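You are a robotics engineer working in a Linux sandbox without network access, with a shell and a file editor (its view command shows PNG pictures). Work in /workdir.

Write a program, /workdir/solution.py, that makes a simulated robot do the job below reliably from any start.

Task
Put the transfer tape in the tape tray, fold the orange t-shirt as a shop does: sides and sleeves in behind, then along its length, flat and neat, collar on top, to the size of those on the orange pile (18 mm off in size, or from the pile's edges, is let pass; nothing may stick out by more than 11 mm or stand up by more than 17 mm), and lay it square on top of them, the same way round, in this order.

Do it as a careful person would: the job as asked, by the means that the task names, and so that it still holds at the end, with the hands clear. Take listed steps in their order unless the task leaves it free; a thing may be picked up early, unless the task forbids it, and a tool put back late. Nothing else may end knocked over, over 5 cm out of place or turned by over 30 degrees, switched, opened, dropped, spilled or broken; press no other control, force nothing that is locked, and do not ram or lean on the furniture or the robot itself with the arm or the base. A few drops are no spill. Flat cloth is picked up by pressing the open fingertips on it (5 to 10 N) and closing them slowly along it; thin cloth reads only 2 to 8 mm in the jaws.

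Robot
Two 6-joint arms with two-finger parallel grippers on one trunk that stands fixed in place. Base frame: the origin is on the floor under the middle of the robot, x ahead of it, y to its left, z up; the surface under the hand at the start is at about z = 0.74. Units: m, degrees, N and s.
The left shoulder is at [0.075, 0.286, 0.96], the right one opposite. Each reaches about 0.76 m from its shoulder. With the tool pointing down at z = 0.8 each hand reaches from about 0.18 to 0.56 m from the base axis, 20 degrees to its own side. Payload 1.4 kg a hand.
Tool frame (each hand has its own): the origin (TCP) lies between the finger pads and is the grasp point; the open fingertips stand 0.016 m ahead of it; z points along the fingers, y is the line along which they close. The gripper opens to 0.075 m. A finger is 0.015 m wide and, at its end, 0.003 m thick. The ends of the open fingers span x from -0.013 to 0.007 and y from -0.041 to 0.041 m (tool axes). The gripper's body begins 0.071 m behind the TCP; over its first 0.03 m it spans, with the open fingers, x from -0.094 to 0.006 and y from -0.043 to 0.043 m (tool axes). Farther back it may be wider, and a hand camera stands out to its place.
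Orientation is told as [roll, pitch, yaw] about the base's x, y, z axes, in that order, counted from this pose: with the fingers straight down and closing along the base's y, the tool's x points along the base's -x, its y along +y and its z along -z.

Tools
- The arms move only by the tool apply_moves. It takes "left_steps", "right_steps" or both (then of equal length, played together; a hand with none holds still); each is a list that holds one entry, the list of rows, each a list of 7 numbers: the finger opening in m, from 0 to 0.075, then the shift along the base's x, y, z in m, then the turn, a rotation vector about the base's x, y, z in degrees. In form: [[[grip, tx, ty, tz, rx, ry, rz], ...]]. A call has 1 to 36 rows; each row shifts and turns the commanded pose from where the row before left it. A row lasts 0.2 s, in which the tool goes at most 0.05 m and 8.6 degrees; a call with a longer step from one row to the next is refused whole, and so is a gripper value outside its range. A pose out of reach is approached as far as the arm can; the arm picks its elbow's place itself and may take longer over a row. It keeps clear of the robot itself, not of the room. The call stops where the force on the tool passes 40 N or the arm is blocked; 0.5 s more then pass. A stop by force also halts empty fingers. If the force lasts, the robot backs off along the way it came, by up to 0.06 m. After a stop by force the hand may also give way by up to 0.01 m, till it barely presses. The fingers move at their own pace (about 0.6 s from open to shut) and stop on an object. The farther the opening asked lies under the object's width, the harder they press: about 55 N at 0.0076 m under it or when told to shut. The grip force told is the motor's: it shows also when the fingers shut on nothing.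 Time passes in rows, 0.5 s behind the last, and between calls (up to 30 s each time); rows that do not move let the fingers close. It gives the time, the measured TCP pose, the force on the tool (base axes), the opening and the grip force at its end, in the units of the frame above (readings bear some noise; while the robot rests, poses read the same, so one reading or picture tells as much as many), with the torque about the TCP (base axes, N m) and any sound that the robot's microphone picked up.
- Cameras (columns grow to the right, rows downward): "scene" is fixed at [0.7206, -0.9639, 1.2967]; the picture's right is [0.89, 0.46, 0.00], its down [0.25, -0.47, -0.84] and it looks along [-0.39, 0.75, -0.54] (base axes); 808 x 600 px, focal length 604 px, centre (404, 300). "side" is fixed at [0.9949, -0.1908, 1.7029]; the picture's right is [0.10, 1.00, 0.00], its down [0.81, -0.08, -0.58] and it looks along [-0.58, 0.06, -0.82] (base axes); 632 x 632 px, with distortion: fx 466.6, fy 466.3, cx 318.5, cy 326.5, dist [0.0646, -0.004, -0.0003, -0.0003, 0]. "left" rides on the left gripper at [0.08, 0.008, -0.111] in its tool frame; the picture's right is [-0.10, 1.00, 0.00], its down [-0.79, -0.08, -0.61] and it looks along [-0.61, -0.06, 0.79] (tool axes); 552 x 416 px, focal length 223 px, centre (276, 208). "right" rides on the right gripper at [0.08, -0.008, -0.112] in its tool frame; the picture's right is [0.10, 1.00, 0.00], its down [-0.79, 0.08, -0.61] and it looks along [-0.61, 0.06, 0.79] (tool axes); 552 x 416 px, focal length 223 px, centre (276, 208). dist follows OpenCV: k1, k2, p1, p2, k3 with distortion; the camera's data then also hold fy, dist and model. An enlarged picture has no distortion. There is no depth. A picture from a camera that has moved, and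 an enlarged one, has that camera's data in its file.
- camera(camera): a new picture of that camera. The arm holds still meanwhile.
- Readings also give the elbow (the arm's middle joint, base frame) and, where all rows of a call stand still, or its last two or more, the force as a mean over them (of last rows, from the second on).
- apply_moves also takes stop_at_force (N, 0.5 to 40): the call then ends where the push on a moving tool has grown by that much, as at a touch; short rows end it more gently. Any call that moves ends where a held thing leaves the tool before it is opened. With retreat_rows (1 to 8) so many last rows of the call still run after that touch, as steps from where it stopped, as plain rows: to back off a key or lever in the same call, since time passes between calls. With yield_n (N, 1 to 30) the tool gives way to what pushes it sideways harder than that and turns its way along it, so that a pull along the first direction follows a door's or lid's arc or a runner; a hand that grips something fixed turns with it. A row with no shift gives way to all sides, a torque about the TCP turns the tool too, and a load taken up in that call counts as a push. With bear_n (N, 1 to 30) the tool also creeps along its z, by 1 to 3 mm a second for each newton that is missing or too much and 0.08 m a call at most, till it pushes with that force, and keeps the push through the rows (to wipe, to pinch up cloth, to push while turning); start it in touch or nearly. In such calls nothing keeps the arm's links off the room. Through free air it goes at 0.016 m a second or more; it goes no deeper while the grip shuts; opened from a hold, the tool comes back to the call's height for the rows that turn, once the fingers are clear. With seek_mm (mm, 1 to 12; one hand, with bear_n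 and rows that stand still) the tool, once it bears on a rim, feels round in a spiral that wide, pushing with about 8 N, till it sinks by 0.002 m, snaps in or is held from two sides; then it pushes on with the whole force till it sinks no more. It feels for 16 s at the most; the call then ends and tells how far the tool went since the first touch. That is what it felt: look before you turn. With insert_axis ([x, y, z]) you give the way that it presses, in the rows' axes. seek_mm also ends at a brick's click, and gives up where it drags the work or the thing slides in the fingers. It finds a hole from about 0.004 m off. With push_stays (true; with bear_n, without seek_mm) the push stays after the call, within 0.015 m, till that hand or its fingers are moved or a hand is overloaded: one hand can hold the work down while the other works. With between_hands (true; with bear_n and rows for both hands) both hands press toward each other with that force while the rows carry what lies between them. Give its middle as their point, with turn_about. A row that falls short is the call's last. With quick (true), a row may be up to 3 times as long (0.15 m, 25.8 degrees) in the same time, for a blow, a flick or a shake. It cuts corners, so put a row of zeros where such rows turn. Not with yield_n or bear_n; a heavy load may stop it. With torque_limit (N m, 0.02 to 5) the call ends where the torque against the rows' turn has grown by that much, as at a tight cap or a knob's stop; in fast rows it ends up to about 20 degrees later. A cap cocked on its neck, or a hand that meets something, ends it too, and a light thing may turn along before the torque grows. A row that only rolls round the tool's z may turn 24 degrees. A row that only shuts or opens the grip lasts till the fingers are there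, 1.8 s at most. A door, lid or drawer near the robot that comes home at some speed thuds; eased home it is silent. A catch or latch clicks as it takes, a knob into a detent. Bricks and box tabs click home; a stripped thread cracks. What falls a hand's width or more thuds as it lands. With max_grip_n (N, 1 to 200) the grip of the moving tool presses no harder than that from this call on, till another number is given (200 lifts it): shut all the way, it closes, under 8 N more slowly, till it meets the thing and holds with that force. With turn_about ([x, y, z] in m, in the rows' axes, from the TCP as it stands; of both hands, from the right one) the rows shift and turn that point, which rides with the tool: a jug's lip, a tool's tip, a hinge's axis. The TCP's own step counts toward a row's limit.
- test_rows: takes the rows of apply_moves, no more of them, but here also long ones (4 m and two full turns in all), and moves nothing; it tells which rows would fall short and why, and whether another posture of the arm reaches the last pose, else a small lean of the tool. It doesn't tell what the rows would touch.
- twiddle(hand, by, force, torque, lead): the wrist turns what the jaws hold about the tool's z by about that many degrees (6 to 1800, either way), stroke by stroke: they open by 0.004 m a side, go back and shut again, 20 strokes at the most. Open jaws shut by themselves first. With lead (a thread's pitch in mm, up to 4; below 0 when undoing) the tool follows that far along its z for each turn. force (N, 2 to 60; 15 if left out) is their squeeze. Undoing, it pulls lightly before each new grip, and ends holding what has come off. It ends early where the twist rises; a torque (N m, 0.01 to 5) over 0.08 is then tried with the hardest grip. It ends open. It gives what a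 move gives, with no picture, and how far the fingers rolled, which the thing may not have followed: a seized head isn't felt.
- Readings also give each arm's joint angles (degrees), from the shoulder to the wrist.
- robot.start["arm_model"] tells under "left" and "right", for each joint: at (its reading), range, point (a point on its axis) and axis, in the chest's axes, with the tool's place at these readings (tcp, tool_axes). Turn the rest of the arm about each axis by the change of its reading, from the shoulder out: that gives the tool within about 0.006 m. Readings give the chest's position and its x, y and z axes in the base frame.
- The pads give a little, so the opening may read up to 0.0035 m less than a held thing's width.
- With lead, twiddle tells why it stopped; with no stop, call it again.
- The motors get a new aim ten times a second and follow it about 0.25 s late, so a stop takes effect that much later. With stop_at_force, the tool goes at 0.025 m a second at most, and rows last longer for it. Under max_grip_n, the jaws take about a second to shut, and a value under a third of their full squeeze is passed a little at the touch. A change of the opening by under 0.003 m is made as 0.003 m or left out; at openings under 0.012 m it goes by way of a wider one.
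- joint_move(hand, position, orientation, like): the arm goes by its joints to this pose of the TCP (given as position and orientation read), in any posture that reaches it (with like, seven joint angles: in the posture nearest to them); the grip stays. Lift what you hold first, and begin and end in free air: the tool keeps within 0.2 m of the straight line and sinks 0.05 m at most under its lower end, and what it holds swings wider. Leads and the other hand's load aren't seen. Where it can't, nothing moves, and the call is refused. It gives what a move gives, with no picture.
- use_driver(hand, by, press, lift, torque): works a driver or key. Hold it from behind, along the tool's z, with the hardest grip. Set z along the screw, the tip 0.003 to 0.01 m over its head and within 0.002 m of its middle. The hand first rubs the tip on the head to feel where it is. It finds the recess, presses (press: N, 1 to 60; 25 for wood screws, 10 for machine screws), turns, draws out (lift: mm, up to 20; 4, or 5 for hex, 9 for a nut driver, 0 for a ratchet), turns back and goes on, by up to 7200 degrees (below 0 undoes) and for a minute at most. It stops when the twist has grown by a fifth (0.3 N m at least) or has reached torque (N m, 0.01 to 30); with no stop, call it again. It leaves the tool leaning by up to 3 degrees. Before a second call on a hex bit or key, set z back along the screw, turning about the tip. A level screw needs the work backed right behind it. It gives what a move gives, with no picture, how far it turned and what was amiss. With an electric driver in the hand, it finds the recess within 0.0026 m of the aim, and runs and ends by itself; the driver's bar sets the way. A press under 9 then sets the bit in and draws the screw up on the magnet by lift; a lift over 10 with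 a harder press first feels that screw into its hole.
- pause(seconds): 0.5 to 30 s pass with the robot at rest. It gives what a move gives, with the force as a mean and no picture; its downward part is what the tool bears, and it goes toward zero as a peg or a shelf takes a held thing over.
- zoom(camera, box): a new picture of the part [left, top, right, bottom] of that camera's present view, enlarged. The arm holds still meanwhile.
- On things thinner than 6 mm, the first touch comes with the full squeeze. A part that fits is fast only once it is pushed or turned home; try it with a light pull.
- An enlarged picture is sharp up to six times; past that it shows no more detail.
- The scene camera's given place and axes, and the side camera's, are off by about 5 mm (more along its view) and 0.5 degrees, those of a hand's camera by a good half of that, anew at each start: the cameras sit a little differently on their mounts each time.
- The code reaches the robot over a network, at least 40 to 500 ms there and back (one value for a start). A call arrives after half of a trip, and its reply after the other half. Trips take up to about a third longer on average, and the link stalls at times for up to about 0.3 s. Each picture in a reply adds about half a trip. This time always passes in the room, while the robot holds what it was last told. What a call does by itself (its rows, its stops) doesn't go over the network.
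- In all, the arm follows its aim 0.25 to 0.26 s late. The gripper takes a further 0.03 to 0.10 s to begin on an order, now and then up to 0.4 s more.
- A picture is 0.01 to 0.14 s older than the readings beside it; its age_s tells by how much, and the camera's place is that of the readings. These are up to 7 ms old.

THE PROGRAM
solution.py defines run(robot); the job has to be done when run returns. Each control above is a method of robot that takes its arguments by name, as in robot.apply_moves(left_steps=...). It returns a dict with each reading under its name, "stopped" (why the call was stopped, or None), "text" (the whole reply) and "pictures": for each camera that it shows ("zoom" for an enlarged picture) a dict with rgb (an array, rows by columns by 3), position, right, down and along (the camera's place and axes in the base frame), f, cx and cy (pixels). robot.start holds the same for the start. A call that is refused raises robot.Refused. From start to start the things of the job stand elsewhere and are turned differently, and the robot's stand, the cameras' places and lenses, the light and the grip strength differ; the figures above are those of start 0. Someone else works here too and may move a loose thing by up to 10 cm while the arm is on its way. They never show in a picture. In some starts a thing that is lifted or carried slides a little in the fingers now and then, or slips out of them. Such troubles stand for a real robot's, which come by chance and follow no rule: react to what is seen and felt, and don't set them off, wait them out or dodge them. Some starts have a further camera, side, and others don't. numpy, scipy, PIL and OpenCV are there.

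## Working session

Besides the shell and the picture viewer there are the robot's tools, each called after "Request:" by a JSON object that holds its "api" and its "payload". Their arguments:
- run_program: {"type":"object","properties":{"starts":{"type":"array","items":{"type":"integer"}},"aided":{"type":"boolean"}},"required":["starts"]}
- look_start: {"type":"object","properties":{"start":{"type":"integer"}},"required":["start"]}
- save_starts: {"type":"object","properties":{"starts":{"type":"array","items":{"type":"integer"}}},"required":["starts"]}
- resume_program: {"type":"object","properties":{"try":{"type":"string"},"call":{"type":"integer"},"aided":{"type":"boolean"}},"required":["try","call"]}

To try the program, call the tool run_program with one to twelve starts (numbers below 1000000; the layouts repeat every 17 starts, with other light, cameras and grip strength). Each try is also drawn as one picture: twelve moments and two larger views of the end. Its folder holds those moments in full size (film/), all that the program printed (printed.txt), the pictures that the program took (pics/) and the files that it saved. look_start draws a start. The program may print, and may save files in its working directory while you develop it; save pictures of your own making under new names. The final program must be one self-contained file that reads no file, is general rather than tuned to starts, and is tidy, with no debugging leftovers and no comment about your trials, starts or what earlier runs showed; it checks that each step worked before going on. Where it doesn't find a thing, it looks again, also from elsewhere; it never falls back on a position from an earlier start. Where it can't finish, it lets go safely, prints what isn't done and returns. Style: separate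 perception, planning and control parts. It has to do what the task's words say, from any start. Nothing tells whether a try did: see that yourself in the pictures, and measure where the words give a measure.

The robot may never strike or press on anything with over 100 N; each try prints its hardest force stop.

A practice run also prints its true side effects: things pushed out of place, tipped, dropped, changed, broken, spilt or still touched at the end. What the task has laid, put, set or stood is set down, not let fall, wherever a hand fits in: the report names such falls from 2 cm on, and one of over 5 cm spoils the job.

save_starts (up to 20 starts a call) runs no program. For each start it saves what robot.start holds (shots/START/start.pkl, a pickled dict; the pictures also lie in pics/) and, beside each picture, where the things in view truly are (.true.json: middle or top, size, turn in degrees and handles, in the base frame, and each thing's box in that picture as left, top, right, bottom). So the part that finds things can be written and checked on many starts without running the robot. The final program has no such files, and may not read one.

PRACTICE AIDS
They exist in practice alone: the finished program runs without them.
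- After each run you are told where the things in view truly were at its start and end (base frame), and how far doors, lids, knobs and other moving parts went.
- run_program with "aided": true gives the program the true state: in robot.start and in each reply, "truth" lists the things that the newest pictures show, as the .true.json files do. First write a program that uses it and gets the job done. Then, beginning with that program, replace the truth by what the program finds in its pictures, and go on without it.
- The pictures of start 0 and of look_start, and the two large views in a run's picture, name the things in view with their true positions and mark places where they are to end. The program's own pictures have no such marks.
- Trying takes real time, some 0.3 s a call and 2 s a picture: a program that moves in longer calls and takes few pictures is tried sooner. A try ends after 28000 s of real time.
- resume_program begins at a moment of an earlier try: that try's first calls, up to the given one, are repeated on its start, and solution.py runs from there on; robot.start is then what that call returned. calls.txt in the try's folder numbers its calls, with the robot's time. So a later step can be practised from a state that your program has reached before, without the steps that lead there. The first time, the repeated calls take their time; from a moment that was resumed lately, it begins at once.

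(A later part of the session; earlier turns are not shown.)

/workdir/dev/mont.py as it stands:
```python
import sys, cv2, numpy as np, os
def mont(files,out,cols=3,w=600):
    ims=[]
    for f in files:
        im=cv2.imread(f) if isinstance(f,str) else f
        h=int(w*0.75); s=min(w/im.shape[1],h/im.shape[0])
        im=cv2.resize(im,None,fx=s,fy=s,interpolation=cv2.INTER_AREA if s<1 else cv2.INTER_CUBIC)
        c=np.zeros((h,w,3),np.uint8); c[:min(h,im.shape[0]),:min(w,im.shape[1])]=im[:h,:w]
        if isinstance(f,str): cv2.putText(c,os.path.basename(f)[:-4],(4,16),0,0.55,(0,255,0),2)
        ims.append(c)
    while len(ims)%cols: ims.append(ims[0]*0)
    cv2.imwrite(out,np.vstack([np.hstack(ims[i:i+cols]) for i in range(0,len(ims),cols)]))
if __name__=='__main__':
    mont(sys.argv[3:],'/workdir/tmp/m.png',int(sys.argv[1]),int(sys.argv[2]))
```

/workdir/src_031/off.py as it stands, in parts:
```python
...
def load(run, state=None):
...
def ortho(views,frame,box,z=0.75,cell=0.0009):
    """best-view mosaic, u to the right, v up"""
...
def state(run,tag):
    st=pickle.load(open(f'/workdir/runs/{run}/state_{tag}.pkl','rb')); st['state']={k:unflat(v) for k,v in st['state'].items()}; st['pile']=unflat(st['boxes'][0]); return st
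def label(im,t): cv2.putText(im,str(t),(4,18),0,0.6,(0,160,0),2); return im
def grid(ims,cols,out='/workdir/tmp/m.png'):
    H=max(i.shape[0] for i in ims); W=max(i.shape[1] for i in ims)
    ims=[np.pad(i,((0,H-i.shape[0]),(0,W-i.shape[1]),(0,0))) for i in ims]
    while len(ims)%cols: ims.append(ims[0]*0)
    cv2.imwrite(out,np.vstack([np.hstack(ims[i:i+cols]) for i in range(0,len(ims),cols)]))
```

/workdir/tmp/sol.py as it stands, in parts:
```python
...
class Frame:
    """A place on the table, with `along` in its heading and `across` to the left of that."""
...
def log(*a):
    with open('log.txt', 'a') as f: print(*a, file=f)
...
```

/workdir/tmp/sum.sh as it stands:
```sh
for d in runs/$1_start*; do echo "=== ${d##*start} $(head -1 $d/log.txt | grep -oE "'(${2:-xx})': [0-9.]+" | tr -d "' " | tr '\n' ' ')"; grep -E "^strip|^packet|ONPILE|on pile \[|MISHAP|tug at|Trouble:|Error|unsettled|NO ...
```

```bash
cd /workdir; cat src/x4.py; ls runs/035_start344; cat runs/035_start344/log.txt; echo; cat runs/033_start344/log.txt | cut -c1-260; python3 dev/mont.py 2 700 runs/035_start344/z0*.jpg
```

```text
def main(robot):
    V.update(spread=0.006)
    job = begin(robot, '/workdir/runs/033_start344/state_put_tape_away.pkl'); hands = job.hands
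    TAP.start.update({k: v for k, v in robot.start.items() if k.startswith(('left_', 'right_'))}); hands.reply = TAP.start
    hands.opening = dict.fromkeys(HANDS, 0.07)
    paths, goal = job.planner.spin(Cloth(job.shirt, SHIRT, None))
    send = hands.send
    def part(rows, **o):
        log(len(rows['left']), np.round(rows['left'][:9], 3)); send({h: r[:7] for h, r in rows.items()}, **o)
    hands.send = part
    say(job, 'before')
    hands.follow(step_of(paths, slice(1, None)), 0.09, since=step_of(paths, 0), bear_n=4, insert_axis=DOWNWARD)
    say(job, 'after'); log(hands.reply['left_orientation'], [p[0] for p in paths['left'][:4]])
    snap('a', [0.45, 0, 0.75], 0.55, ('scene', 'side')); v = hands.look(['left'])
calls.txt
film
film.png
log.txt
pics
printed.txt
seen.pkl
solution.py
z01_a_scene.jpg
z02_a_side.jpg
before    #97 t=145 rt=0 | l [0.5477 0.0842 0.7424] F[-0.6, 0.2, 1.1] gap 70.0 | r [ 0.2664 -0.1948  0.7394] F[-1.3, -1.5, 3.7] gap 70.0
20 [[ 0.07  -0.012  0.012 -0.001  0.825  2.067  4.651]
 [ 0.07  -0.012  0.012 -0.001  0.825  2.067  4.651]
 [ 0.07  -0.014  0.01  -0.     0.344  1.539  4.727]
 [ 0.07  -0.014  0.01  -0.     0.215  1.384  4.749]
 [ 0.07  -0.015  0.008 -0.     0.031  1.12   4.799]
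 [ 0.07  -0.016  0.007 -0.    -0.091  0.927  4.836]
 [ 0.07  -0.016  0.006 -0.    -0.156  0.802  4.853]
 [ 0.07  -0.017  0.003 -0.    -0.236  0.631  4.878]
 [ 0.07  -0.016  0.002 -0.    -0.252  0.576  4.841]]
after     #98 t=147 rt=11 | l [0.4846 0.1343 0.7417] F[3.7, -1.0, 2.4] gap 70.0 | r [ 0.3564 -0.2399  0.7403] F[-1.5, -0.3, 4.0] gap 70.0
[-5.1, -12.5, -0.7] [array([0.547 , 0.0846, 0.742 ]), array([0.519, 0.112, 0.742]), array([0.4873, 0.1344, 0.742 ]), array([0.453 , 0.1509, 0.742 ])]

{'less': 0.005, 'taper': 0.005, 'settle': 0, 'spsi': 0, 'depth': 0.02, 'inset': 0.018, 'slack': 0.003, 'short': 0.03, 'top': 0.06, 'final': 45, 'early': 0, 'tugin': 0, 'spread': 0.006, 'fopen': 0.03}
shirt [ 0.1892 -0.0464  0.742 ] 0.9560078357339421 [0.3 0.7 0.3 0.7 0.9 0.7 1.  0.8 0.7 0.4 0.8 0.1 0.5 0.6 0.7 1.  0.8 1. ] [[-0.3, -3.3, 2.7, 3.5, -0.8, 0.4, 0.0, 1.6, -2.6, 4.7, 2.8, 7.3, -0.8, 0.4, 7.5, 0.4, -0.4, 0.1, 15.1, -0.8, -8.2], [0.1, -1.7, 0.9, -
pile [ 0.3522 -0.5402  0.742 ] 1.8765334947643169 [0.2307 0.2055 0.777 ]
== CHECKPOINT survey call 48 t=64 rt=55
tape [ 0.5021 -0.289   0.74  ] tray [0.552 0.35  0.742]
   grip right [ 0.5027 -0.289   0.7462] [ 0.0697  0.0017 -0.9976] seen [ 0.5084 -0.2834  0.74  ]
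   taken [ 0.5074 -0.2831  0.7418] 0.0492
   unsettled [-3.4  8.   5.8]
   down [0.417  0.0085 0.7506] 0.0492
tape [0.4159 0.0098 0.74  ] tray [0.552 0.35  0.742]
   grip left [0.4168 0.0091 0.7464] [ 0.1078 -0.088  -0.9903] seen [ 0.416 -0.002  0.74 ]
   taken [ 0.4166 -0.0023  0.7454] 0.0515
   down [0.5545 0.3503 0.7522] 0.0512
tape [0.5493 0.3503 0.74  ] tray [0.552 0.35  0.742]
== CHECKPOINT put_tape_away call 97 t=132 rt=204
   plan 0.02 [ 6.  9.  0.  8. 14.  0.]
   lies_at 134 2498
   over [-0.5  0.3  9.1] [-0.6  0.7  9.8]
   bear [ 0.5 -0.3  0.1] [-0.   0.4 -2.5]
   slid [69.7  1.1  4.5] [-1.7 -3.2  3.7]
   seen [ 0.6019 -0.2233  0.742 ] 125.0 0.41267368
   seen [ 0.6019 -0.2233  0.742 ] 125.0 0.41683787
   seen [ 0.6019 -0.2233  0.742 ] 125.0 0.41690767
   seen [ 0.6019 -0.2233  0.742 ] 125.0 0.4170708
Traceback (most recent call last):
  File "solution.py", line 1582, in run
    try: main(robot)
         ~~~~^^^^^^^
  File "solution.py", line 1590, in main
    getattr(job, step)(); checkpoint(job, step)
    ~~~~~~~~~~~~~~~~~~^^
  File "solution.py", line 1473, in fold_first_side
    shirt = self.slide_into_place(self.see_flat, self.planner.spin, Cloth(self.shirt, SHIRT, None))
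  File "solution.py", line 1410, in slide_into_place
    cloth = see()
  File "solution.py", line 1349, in see_flat
    return self.see_cloth(SHIRT, {'left': (0.36, 0), 'right': (0.12, 0)})
           ~~~~~~~~~~~~~~^^^^^^^^^^^^^^^^^^^^^^^^^^^^^^^^^^^^^^^^^^^^^^^^
  File "solution.py", line 1346, in see_cloth
    raise Trouble('the shirt does not lie as it should')
<run_path>.Trouble: the shirt does not lie as it should
```

View /workdir/tmp/m.png

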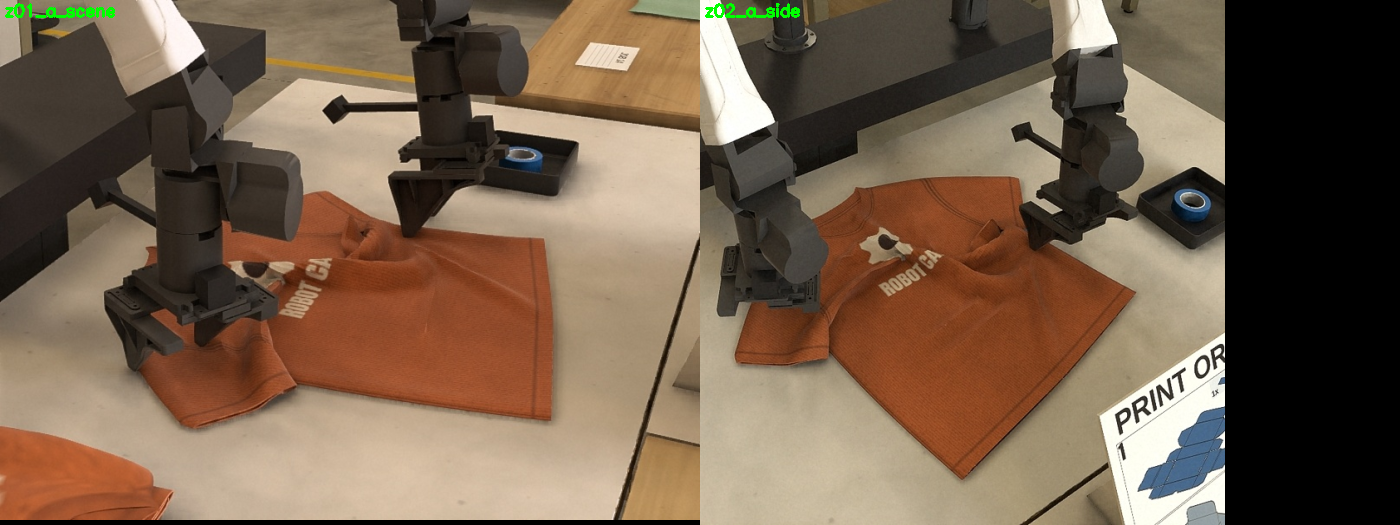

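```bash
cd /workdir; cp tmp/sol033.py tmp/sol.py; cat > tmp/u1.py <<'E'
import sys; sys.path.insert(0,'/workdir/src')
from off import *
arms,views=load('033_start344')
print([(v.call,v.hand) for v in views][20:])
ims=[label(v.rgb[:,:,::-1].copy(),f'{v.call}{v.hand}') for v in views if 55<v.call<112]
grid(ims,3)
E
python3 tmp/u1.py
```

```text
[(48, 'right'), (51, 'left'), (55, 'right'), (71, 'right'), (76, 'left'), (79, 'left'), (88, 'left'), (94, 'left'), (97, 'left'), (101, 'left'), (102, 'right'), (112, 'left'), (113, 'right'), (116, 'left'), (117, 'right'), (120, 'left'), (121, 'right'), (124, 'left'), (125, 'right'), (128, 'left'), (129, 'right')]
```

View /workdir/tmp/m.png

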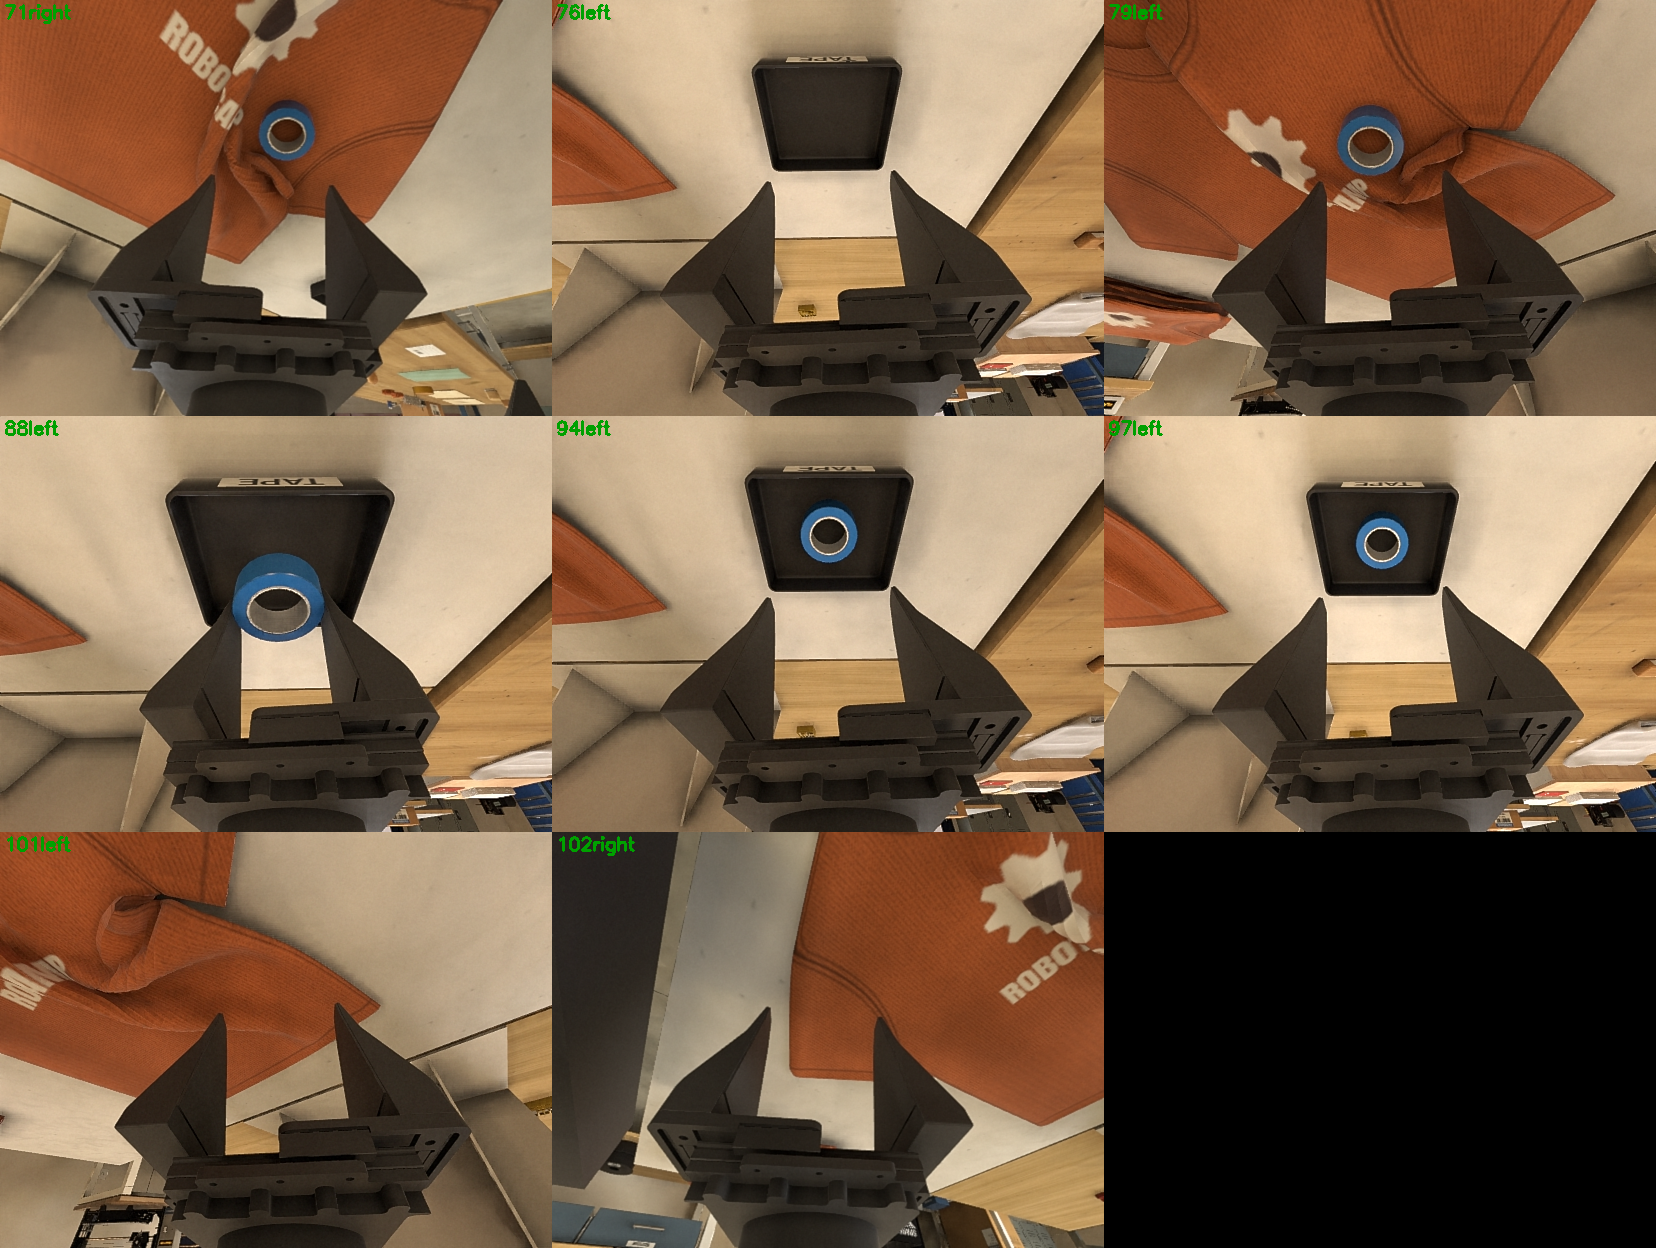

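```bash
cd /workdir; for r in 028 029 030 031 032 033; do for d in runs/${r}_start*; do [ -f $d/log.txt ] || continue; o=$(grep -m1 ONPILE $d/log.txt | sed -E 's/ +/ /g; s/ADCB.*neck/neck/'); [ -z "$o" ] && continue; s=${d##*start}; echo "$r $s L$((s%17)) $(head -1 $d/log.txt | grep -oE "'(top|final|early)': [-0-9.]+" | tr -d "' " | tr '\n' ' ') $(grep -m1 '^pile' $d/log.txt | sed -E 's/ +/ /g; s/ 0.742 \]/]/; s/(\.[0-9]{3})[0-9]+/\1/g') | $(grep '^packet' $d/log.txt | tail -1 | sed -E 's/ +/ /g; s/ 0.742 ?\]/]/; s/(\.[0-9]{3})[0-9]+/\1/g; s/turned [-0-9.]+//') $o"; done; done; bash tmp/sum.sh 033 "settle|spsi"
```

```text
031 324 L1 top:0.06 final:40  pile [ 0.313 -0.508] -9.946 [0.231 0.209 0.776 ] | packet [ 0.515 -0.173] 40.751  [0.241 0.224 0.765 ]  ONPILE mid [12, -15] -6.5 neck [107, -41] 0.815 pile seen [-3, -6] 0.1
031 327 L4 top:0.08 final:40  pile [ 0.351 -0.539] 2.083 [0.230 0.204 0.779 ] | packet [ 0.483 -0.167] 48.675  [0.230 0.194 0.765 ]  ONPILE mid [-10, -6] 4.6 neck [99, -21] 0.819 pile seen [-8, -3] 0.1
031 331 L8 top:0.06 final:40  pile [ 0.321 -0.358] 7.085 [0.229 0.207 0.771 ] | packet [0.425 0.010] 54.651  [0.236 0.219 0.765 ]  ONPILE mid [16, -11] -5.0 neck [114, -43] 0.826 pile seen [-1, -3] 1.1
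031 332 L9 top:0.06 final:40  pile [ 0.342 -0.330] -4.478 [0.223 0.200 0.78 ] | packet [0.516 0.021] 47.572  [0.253 0.189 0.765 ]  ONPILE mid [-13, -21] -5.1 neck [93, -43] 0.82 pile seen [-4, -2] 0.5
031 333 L10 top:0.08 final:40  pile [ 0.292 -0.449] -3.629 [0.230 0.205 0.776 ] | packet [ 0.464 -0.094] 44.947  [0.238 0.204 0.765 ]  ONPILE mid [5, -1] -3.9 neck [97, -26] 0.817 pile seen [2, -8] 0.4
031 335 L12 top:0.08 final:40  pile [ 0.406 -0.483] -0.122 [0.234 0.210 0.77 ] | packet [ 0.546 -0.118] 48.685  [0.240 0.212 0.765 ]  ONPILE mid [1, 12] 4.4 neck [95, -12] 0.822 pile seen [-4, -3] 0.9
033 337 L14 top:0.06 final:45 early:0  pile [ 0.311 -0.325] 23.345 [0.228 0.207 0.773 ] | packet [0.306 0.070] 68.982  [0.224 0.211 0.765 ]  ONPILE mid [2, -1] 3.0 neck [121, -10] 0.816 pile seen [-2, -1] 0.3
033 338 L15 top:0.06 final:45 early:0  pile [ 0.398 -0.485] -11.520 [0.233 0.210 0.771 ] | packet [ 0.537 -0.144] 37.059  [0.238 0.219 0.765 ]  ONPILE mid [5, -2] 1.6 neck [102, -11] 0.82 pile seen [-3, -4] 0.5
033 339 L16 top:0.06 final:45 early:0  pile [ 0.284 -0.460] -10.349 [0.232 0.211 0.77 ] | packet [ 0.490 -0.127] 38.806  [0.242 0.227 0.765 ]  ONPILE mid [-9, 3] 4.8 neck [88, -20] 0.831 pile seen [-2, -3] 0.7
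033 340 L0 top:0.06 final:45 early:0  pile [ 0.270 -0.570] -0.884 [0.230 0.205 0.776 ] | packet [ 0.431 -0.209] 43.610  [0.240 0.219 0.765 ]  ONPILE mid [-8, 5] 3.0 neck [91, 9] 0.824 pile seen [-6, -4] 0.1
033 341 L1 top:0.06 final:45 early:0  pile [ 0.313 -0.508] -9.950 [0.232 0.211 0.773 ] | packet [ 0.523 -0.174] 35.522  [0.242 0.222 0.765 ]  ONPILE mid [-9, 9] 5.6 neck [81, 0] 0.82 pile seen [-2, -6] 0.0
033 342 L2 top:0.06 final:45 early:0  pile [ 0.326 -0.538] -8.805 [0.229 0.206 0.773 ] | packet [ 0.522 -0.202] 40.465  [0.251 0.216 0.765 ]  ONPILE mid [-15, 19] 8.1 neck [86, 2] 0.813 pile seen [-3, -4] 1.2
033 345 L5 top:0.06 final:45 early:0  pile [ 0.311 -0.409] 13.041 [0.231 0.208 0.772 ] | packet [ 0.377 -0.020] 53.666  [0.250 0.223 0.765 ]  ONPILE mid [-21, 9] 4.6 neck [94, 13] 0.814 pile seen [-1, -2] 0.0
033 346 L6 top:0.06 final:45 early:0  pile [ 0.383 -0.544] 21.253 [0.229 0.204 0.779 ] | packet [ 0.394 -0.150] 62.822  [0.238 0.205 0.765 ]  ONPILE mid [-3, 4] 3.7 neck [93, -17] 0.82 pile seen [-8, -1] 0.3
033 347 L7 top:0.06 final:45 early:0  pile [ 0.315 -0.549] 7.303 [0.233 0.21 0.776 ] | packet [ 0.419 -0.170] 52.644  [0.242 0.224 0.765 ]  ONPILE mid [-10, 1] 5.2 neck [86, -3] 0.819 pile seen [-5, -4] 0.3
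=== 336 settle:0 spsi:0 
<run_path>.Trouble: the shirt does not lie as it should
=== 337 settle:1 spsi:0 
 NOTE 156 ['stopped in row 3 (right hand): the held thing left the tool; the commanded pose is now the measured one']| STOPPED 156 stopped in row 3 (right hand): the held thing left the tool; the commanded pose is now the measured one| MISHAP the cloth slipped from the fingers|S0.1983|S0.1965|P[0.2248 0.2147]t5.6|P[0.2244 0.2116]t0.6|on pile [ 6.9 -0.9 -1.7]
   mid [2, -1] 3.0 ADCB [[-102, -104], [117, -94], [103, 103], [-109, 91]] neck [121, -10] 0.816
tug3 [[-3, -2], [0, 0], [0, 0], [-5, 2]]|on pile [ 1.6 4.7 -4.7]
   mid [3, 1] 1.5 ADCB [[-103, -101], [115, -90], [113, 97], [-113, 98]] neck [119, -2] 0.813
=== 338 settle:0 spsi:20 
S0.2069|S0.2033|P[0.2392 0.2244]t-12.3|P[0.2382 0.2199]t3.5|on pile [ 7.9 -1.4 -2.4]
   mid [5, -2] 1.6 ADCB [[-111, -109], [122, -100], [116, 105], [-107, 95]] neck [102, -11] 0.82
tug3 [[-3, -2], [0, 0], [0, 0], [-6, 2]]|on pile [ 5.6 5.6 -2.8]
   mid [1, 2] 0.7 ADCB [[-115, -101], [120, -100], [115, 106], [-115, 101]] neck [97, -5] 0.815
tug0 [[-4, -8], [0, 0], [0, 0], [0, 0]]|on pile [ 2.8 0.6 -3.7]
   mid [0, -1] 0.9 ADCB [[-118, -107], [119, -102], [115, 104], [-117, 99]] neck [90, -14] 0.817
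=== 339 settle:1 spsi:20 
S0.2051|S0.2051|P[0.2435 0.2303]t-5.6|P[0.2424 0.2274]t4.1|on pile [-6.2 2.8 3.8]
   mid [-9, 3] 4.8 ADCB [[-124, -111], [118, -87], [98, 118], [-129, 93]] neck [88, -20] 0.831
tug1 [[0, 0], [3, -5], [4, 0], [0, 0]]|on pile [-3.6 1. 3.3]
   mid [-6, 1] 4.6 ADCB [[-120, -113], [122, -91], [103, 115], [-128, 92]] neck [92, -22] 0.832
=== 340 settle:0 spsi:0 
S0.2014|S0.1960|P[0.2421 0.2201]t12.4|P[0.2403 0.2193]t-0.5|on pile [-1.6 4.5 2.7]
   mid [-8, 5] 3.0 ADCB [[-118, -108], [107, -86], [101, 113], [-122, 100]] neck [91, 9] 0.824
=== 341 settle:1 spsi:0 
S0.2066|S0.2040|P[0.241 0.2294]t-4.3|P[0.2428 0.2229]t0.4|on pile [-9. 9.5 11.3]
   mid [-9, 9] 5.6 ADCB [[-119, -111], [117, -79], [98, 125], [-131, 103]] neck [81, 0] 0.82
tug1 [[0, 0], [2, -15], [5, -2], [0, 0]]|on pile [-0.9 3.3 3.6]
   mid [-2, 0] 4.3 ADCB [[-114, -115], [123, -93], [111, 113], [-127, 93]] neck [89, -11] 0.82
=== 342 settle:0 spsi:20 
S0.1981|S0.1942|P[0.252 0.2196]t-0.0|P[0.2519 0.2161]t4.2|on pile [-10.2 14. 18.4]
   mid [-15, 19] 8.1 ADCB [[-120, -96], [113, -58], [83, 132], [-137, 99]] neck [86, 2] 0.813
tug1 [[0, 0], [-1, -22], [8, -3], [0, 0]]|on pile [-7.5 11. 18.1]
   mid [-13, 14] 5.6 ADCB [[-119, -97], [106, -78], [83, 132], [-124, 99]] neck [91, -27] 0.819
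tug1 [[0, 0], [-3, -19], [9, -3], [0, 0]]|on pile [-4.3 7.2 12.9]
   mid [-13, 11] 4.4 ADCB [[-119, -97], [105, -89], [83, 132], [-120, 99]] neck [94, -56] 0.828
tug1 [[0, 0], [-5, -12], [7, -2], [0, 0]]|on pile [ 1.3 -1.7 1.6]
   mid [-13, 4] 2.5 ADCB [[-120, -97], [102, -114], [83, 132], [-116, 93]] neck [93, -75] 0.828
=== 343 settle:1 spsi:20 
 unsettled [5.8 2.7 6.5]|<run_path>.Trouble: the tray is not to be seen
=== 344 settle:0 spsi:0 
 unsettled [-3.4 8. 5.8]|<run_path>.Trouble: the shirt does not lie as it should
=== 345 settle:1 spsi:0 
S0.1999|S0.1993|P[0.2472 0.2225]t4.1|P[0.2506 0.2239]t-4.3|on pile [-14. 7.8 9.2]
   mid [-21, 9] 4.6 ADCB [[-123, -103], [93, -82], [79, 122], [-132, 99]] neck [94, 13] 0.814
tug1 [[0, 0], [7, -13], [9, 0], [0, 0]]|on pile [-7.2 3.9 7.2]
   mid [-18, 5] 3.9 ADCB [[-124, -104], [101, -96], [79, 122], [-128, 99]] neck [99, -8] 0.815
tug2 [[0, 0], [2, -6], [8, -1], [0, 0]]| MISHAP the cloth cannot be pinched up|on pile [-8.6 5.7 9.5]
   mid [-19, 5] 4.0 ADCB [[-124, -104], [101, -96], [76, 122], [-128, 99]] neck [101, -6] 0.814
tug1 [[0, 0], [5, -12], [1, 0], [3, 6]]|on pile [-0.7 -7.5 -7.9]
   mid [-13, 1] 2.7 ADCB [[-118, -104], [105, -113], [76, 122], [-117, 100]] neck [114, -35] 0.816
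tug1 [[0, 0], [6, 2], [0, 5], [-4, 2]]|on pile [ 3.7 -6.4 -7.9]
   mid [-11, -1] 2.9 ADCB [[-116, -105], [110, -119], [76, 122], [-116, 99]] neck [119, -35] 0.818
tug3 [[0, 0], [6, 2], [0, 1], [-9, 3]]|on pile [ 0.6 -1.3 -1.9]
   mid [-15, 3] 3.6 ADCB [[-117, -102], [106, -107], [76, 123], [-123, 100]] neck [117, -22] 0.81
=== 346 settle:0 spsi:20 
S0.1995|S0.1969|P[0.2457 0.2068]t-2.8|P[0.2389 0.2058]t-3.4|on pile [-0.9 2.7 3.3]
   mid [-3, 4] 3.7 ADCB [[-114, -98], [118, -90], [106, 115], [-122, 87]] neck [93, -17] 0.82
=== 347 settle:1 spsi:20 
S0.2032|S0.2016|P[0.244 0.2268]t-12.5|P[0.2425 0.224 ]t0.3|on pile [-9.6 8.8 8.3]
   mid [-10, 1] 5.2 ADCB [[-117, -112], [111, -88], [96, 114], [-131, 90]] neck [86, -3] 0.819
tug1 [[0, 0], [4, -12], [6, -2], [0, 0]]|on pile [-7.5 4.4 4.2]
   mid [-9, 0] 5.3 ADCB [[-116, -112], [110, -87], [96, 114], [-126, 86]] neck [89, -20] 0.822
tug1 [[0, 0], [4, -6], [7, -1], [0, 0]]|on pile [-3.1 2.4 5.4]
   mid [-12, -9] 1.2 ADCB [[-117, -111], [91, -121], [98, 112], [-121, 82]] neck [93, -30] 0.827
```

```bash
cd /workdir; f=""; for s in 337 338 339 340 341 342 345 346 347; do f="$f $(ls runs/033_start$s/z*_pile_scene.jpg | head -1)"; done; echo $f; python3 dev/mont.py 3 600 $f
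```

```text
runs/033_start337/z02_pile_scene.jpg runs/033_start338/z02_pile_scene.jpg runs/033_start339/z02_pile_scene.jpg runs/033_start340/z02_pile_scene.jpg runs/033_start341/z02_pile_scene.jpg runs/033_start342/z02_pile_scene.jpg runs/033_start345/z02_pile_scene.jpg runs/033_start346/z02_pile_scene.jpg runs/033_start347/z02_pile_scene.jpg
```

View /workdir/tmp/m.png

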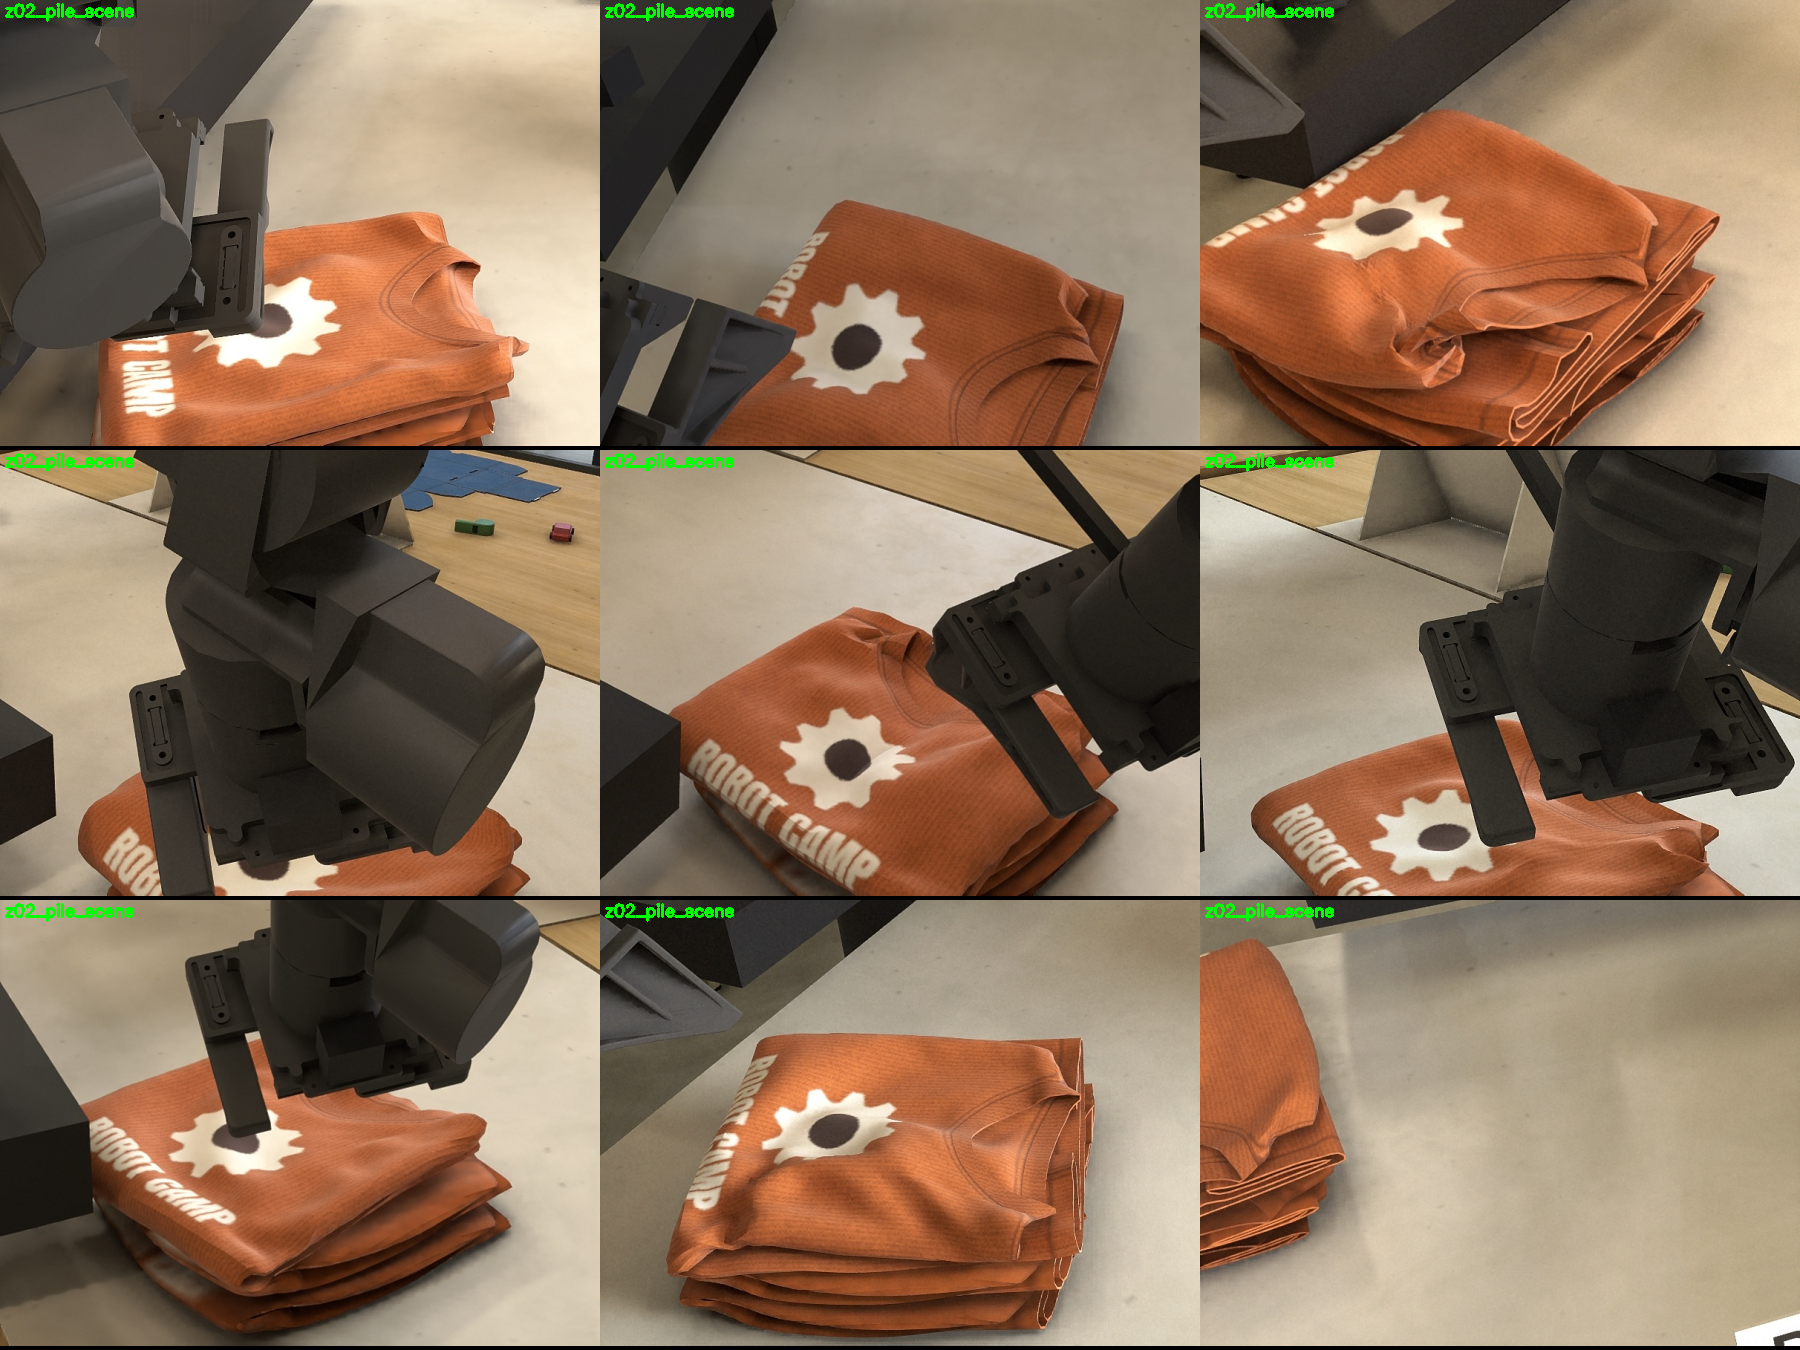

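```bash
cd /workdir; cat > tmp/u2.py <<'E'
import sys; sys.path.insert(0,'/workdir/src')
from off import *
def stages(run):
    arms,views=load(run); L=open(f'/workdir/runs/{run}/log.txt').read()
    cp={m[0]:int(m[1]) for m in re.findall(r'CHECKPOINT (\w+) call (\d+)',L)}
    num=lambda s:[float(x) for x in re.findall(r'-?\d+\.\d*(?:e-?\d+)?',s)]
    strips=[num(l)[:4] for l in L.split('\n') if l.startswith('strip')]; packs=[num(l)[:4] for l in L.split('\n') if l.startswith('packet')]
    return arms,views,cp,strips,packs
if __name__=='__main__':
    ims=[]
    for s in sys.argv[2:]:
        run=f'{sys.argv[1]}_start{s}'; arms,views,cp,strips,packs=stages(run)
        if 'fold_second_side' not in cp: continue
        vs=[v for v in views if v.call>cp['fold_second_side']]
        row=[ortho(vs[:4],Frame(strips[0][:2],strips[0][3]),(-0.04,0.51,-0.14,0.14),0.748,0.001) if strips else np.zeros((280,550,3),np.uint8)]
        if 'fold_in_half' in cp and packs:
            vs=[v for v in views if v.call>cp['fold_in_half']]
            row.append(ortho(vs[:3],Frame(packs[0][:2],packs[0][3]),(-0.15,0.15,-0.14,0.14),0.755,0.001))
        if 'lay_on_pile' in cp:
            st=state(run,'lay_on_pile'); vs=[v for v in views if v.call>cp['lay_on_pile']]
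            row.append(ortho(vs[:3],st['pile'].frame,(-0.15,0.15,-0.14,0.14),0.795,0.001))
            row.append(ortho(vs[-3:],st['pile'].frame,(-0.15,0.15,-0.14,0.14),0.795,0.001))
        ims.append(label(np.hstack([r[:280] for r in row]),s))
    grid(ims,1)
E
python3 tmp/u2.py 033 337 338 339 340 341
```

```text
(no output)
```

View /workdir/tmp/m.png

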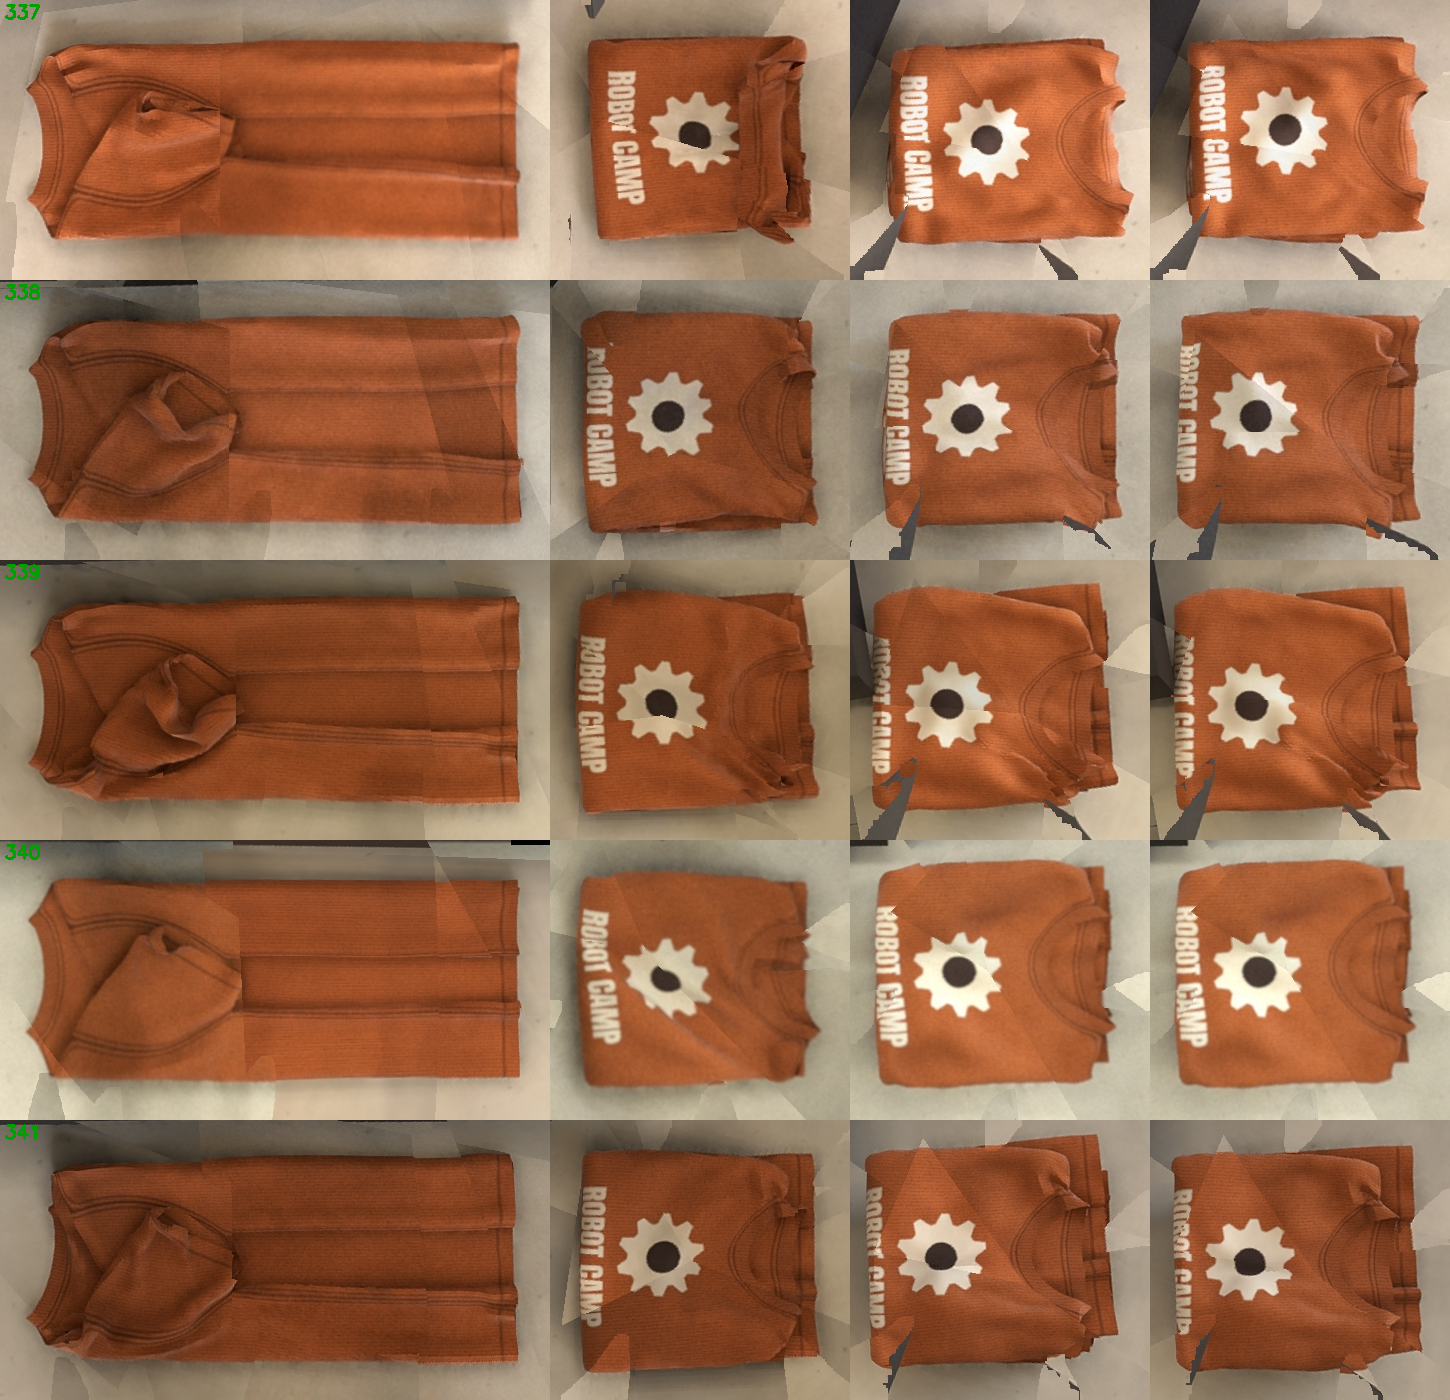

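```bash
cd /workdir; python3 tmp/u2.py 033 342 345 346 347; grep -E "hem |strip|TRUTH|carried|lay |packet|lift|shut" runs/033_start337/log.txt | cut -c1-250 | tail -32
```

```text
   lift [-2.2 -0.5 10. ] [-1.7 -1.4  7.5] [0.0041, 0.0031]
   carried [ 1.9 -1.1 -5.3] [-0.   3.2 -6.8] [0.0041, 0.0031]
   carried [ 3.6 -0.2 10. ] [ 5.9  2.3 15. ] [0.0037, 0.0027]
flipped [ 0.2797 -0.1058  0.742 ] 90.5127621836342 near [0.     0.0988] 90.56961101666946 hem [ 0.4821 -0.1831] sleeve [ 0.105 -0.283]
   shut [ 0.6  2.7 -0.2] [4.7 5.3 6. ] [0.0027, 0.0017]
   lift [-3.3  1.9  9.8] [-2.8 -0.2  7.9] [0.0027, 0.0017]
   carried [95.7  0.4  5.5] [271.3   0.4  26.7] [0.0027, 0.0]
flipped [ 0.2941 -0.1018  0.742 ] 91.02312427915338 near [0.  0.1] 90.7149755244692 hem [ 0.4777 -0.1779] sleeve [ 0.1027 -0.2779]
   shut [-0.5  2.7 -0.3] [4.8 5.5 6.3] [0.0034, 0.0027]
   lift [-2.7  2.1  9.2] [-1.9  1.8  8.3] [0.0034, 0.0027]
   carried [ 2.4 -0.7  5.1] [ 3.7 -0.6  5.8] [0.0034, 0.0027]
strip [ 0.3074 -0.1004  0.742 ] 90.80556462102317 width 0.1983 {'left': array([0.0015, 0.0791]), 'right': array([ 0.0056, -0.0811])}
   TRUTH  {'corners': [[6, -90, 3], [479, -102, 2], [477, 95, 13], [4, 77, 9]], 'own_corners': [[477, 25, 8], [476, -41, 18], [97, 33, 20], [97, -71, 6]], 'neck': [[2, -8, 2]]} 0.772
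strip [ 0.2977 -0.0643  0.742 ] 49.420275591419966 width 0.1965 {'left': array([0.003 , 0.0801]), 'right': array([ 0.0026, -0.0803])}
   TRUTH  {'corners': [[481, -99, 2], [478, 93, 13], [4, 80, 9], [6, -88, 3]], 'own_corners': [[478, 23, 8], [478, -38, 18], [97, 44, 19], [97, -69, 6]], 'neck': [[2, -5, 2]]} 0.77
   shut [ 7.8 -6.1  6.3] [0.3 5.2 2.9] [0.0037, 0.0034]
   lift [ 2.7  1.4 18.7] [-4.6  3.5 12.4] [0.0037, 0.0034]
   carried [ 0.2 -0.8  1.3] [-0.  -1.3 -1.4] [0.0037, 0.0034]
   hem [0.2167 0.0109] 2.550635204928888 {'left': array([0.023 , 0.0801]), 'right': array([ 0.0226, -0.0803])}
   lay (np.float64(0.026722816065610777), array([12.,  8.,  0., 26., 14.,  1.]))
   carried [ 0.  -3.3  2.5] [-0.8 -0.6  8. ] [0.0034, 0.0034]
packet [0.4   0.049 0.742] 57.64582879833969 turned 5.674918001990839 [0.2248 0.2147 0.765 ]
   TRUTH  {'corners': [[114, -91, 2], [104, 101, 9], [-107, 99, 8], [-99, -100, 8]], 'own_corners': [[105, 30, 8], [107, -25, 17], [32, 48, 16], [42, -55, 13]], 'neck': [[38, -3, 25]]} 0.796
packet [0.3068 0.0706 0.742 ] 68.98294969174611 turned 0.6375037895468552 [0.2244 0.2116 0.765 ]
   TRUTH  {'corners': [[115, -100, 3], [106, 95, 10], [-104, 95, 6], [-100, -105, 7]], 'own_corners': [[107, 23, 8], [108, -34, 16], [32, 42, 13], [42, -62, 13]], 'neck': [[38, -10, 25]]} 0.797
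   shut [5.6 6.9 5.9] [0.0048]
   lift [-1.5  2.5 13.9] [0.0048]
   carried [ 1.6 -1.   1.1] [0.0048]
   carried [ 2.5 -1.4  3.5] [0.0048]
   shut [  1.4 -16.    0.5] [0.0027]
   lift [  3.1 -16.3  15.8] [0.0027]
   carried [ 4.  -1.4  3.3] [0.0027]
```

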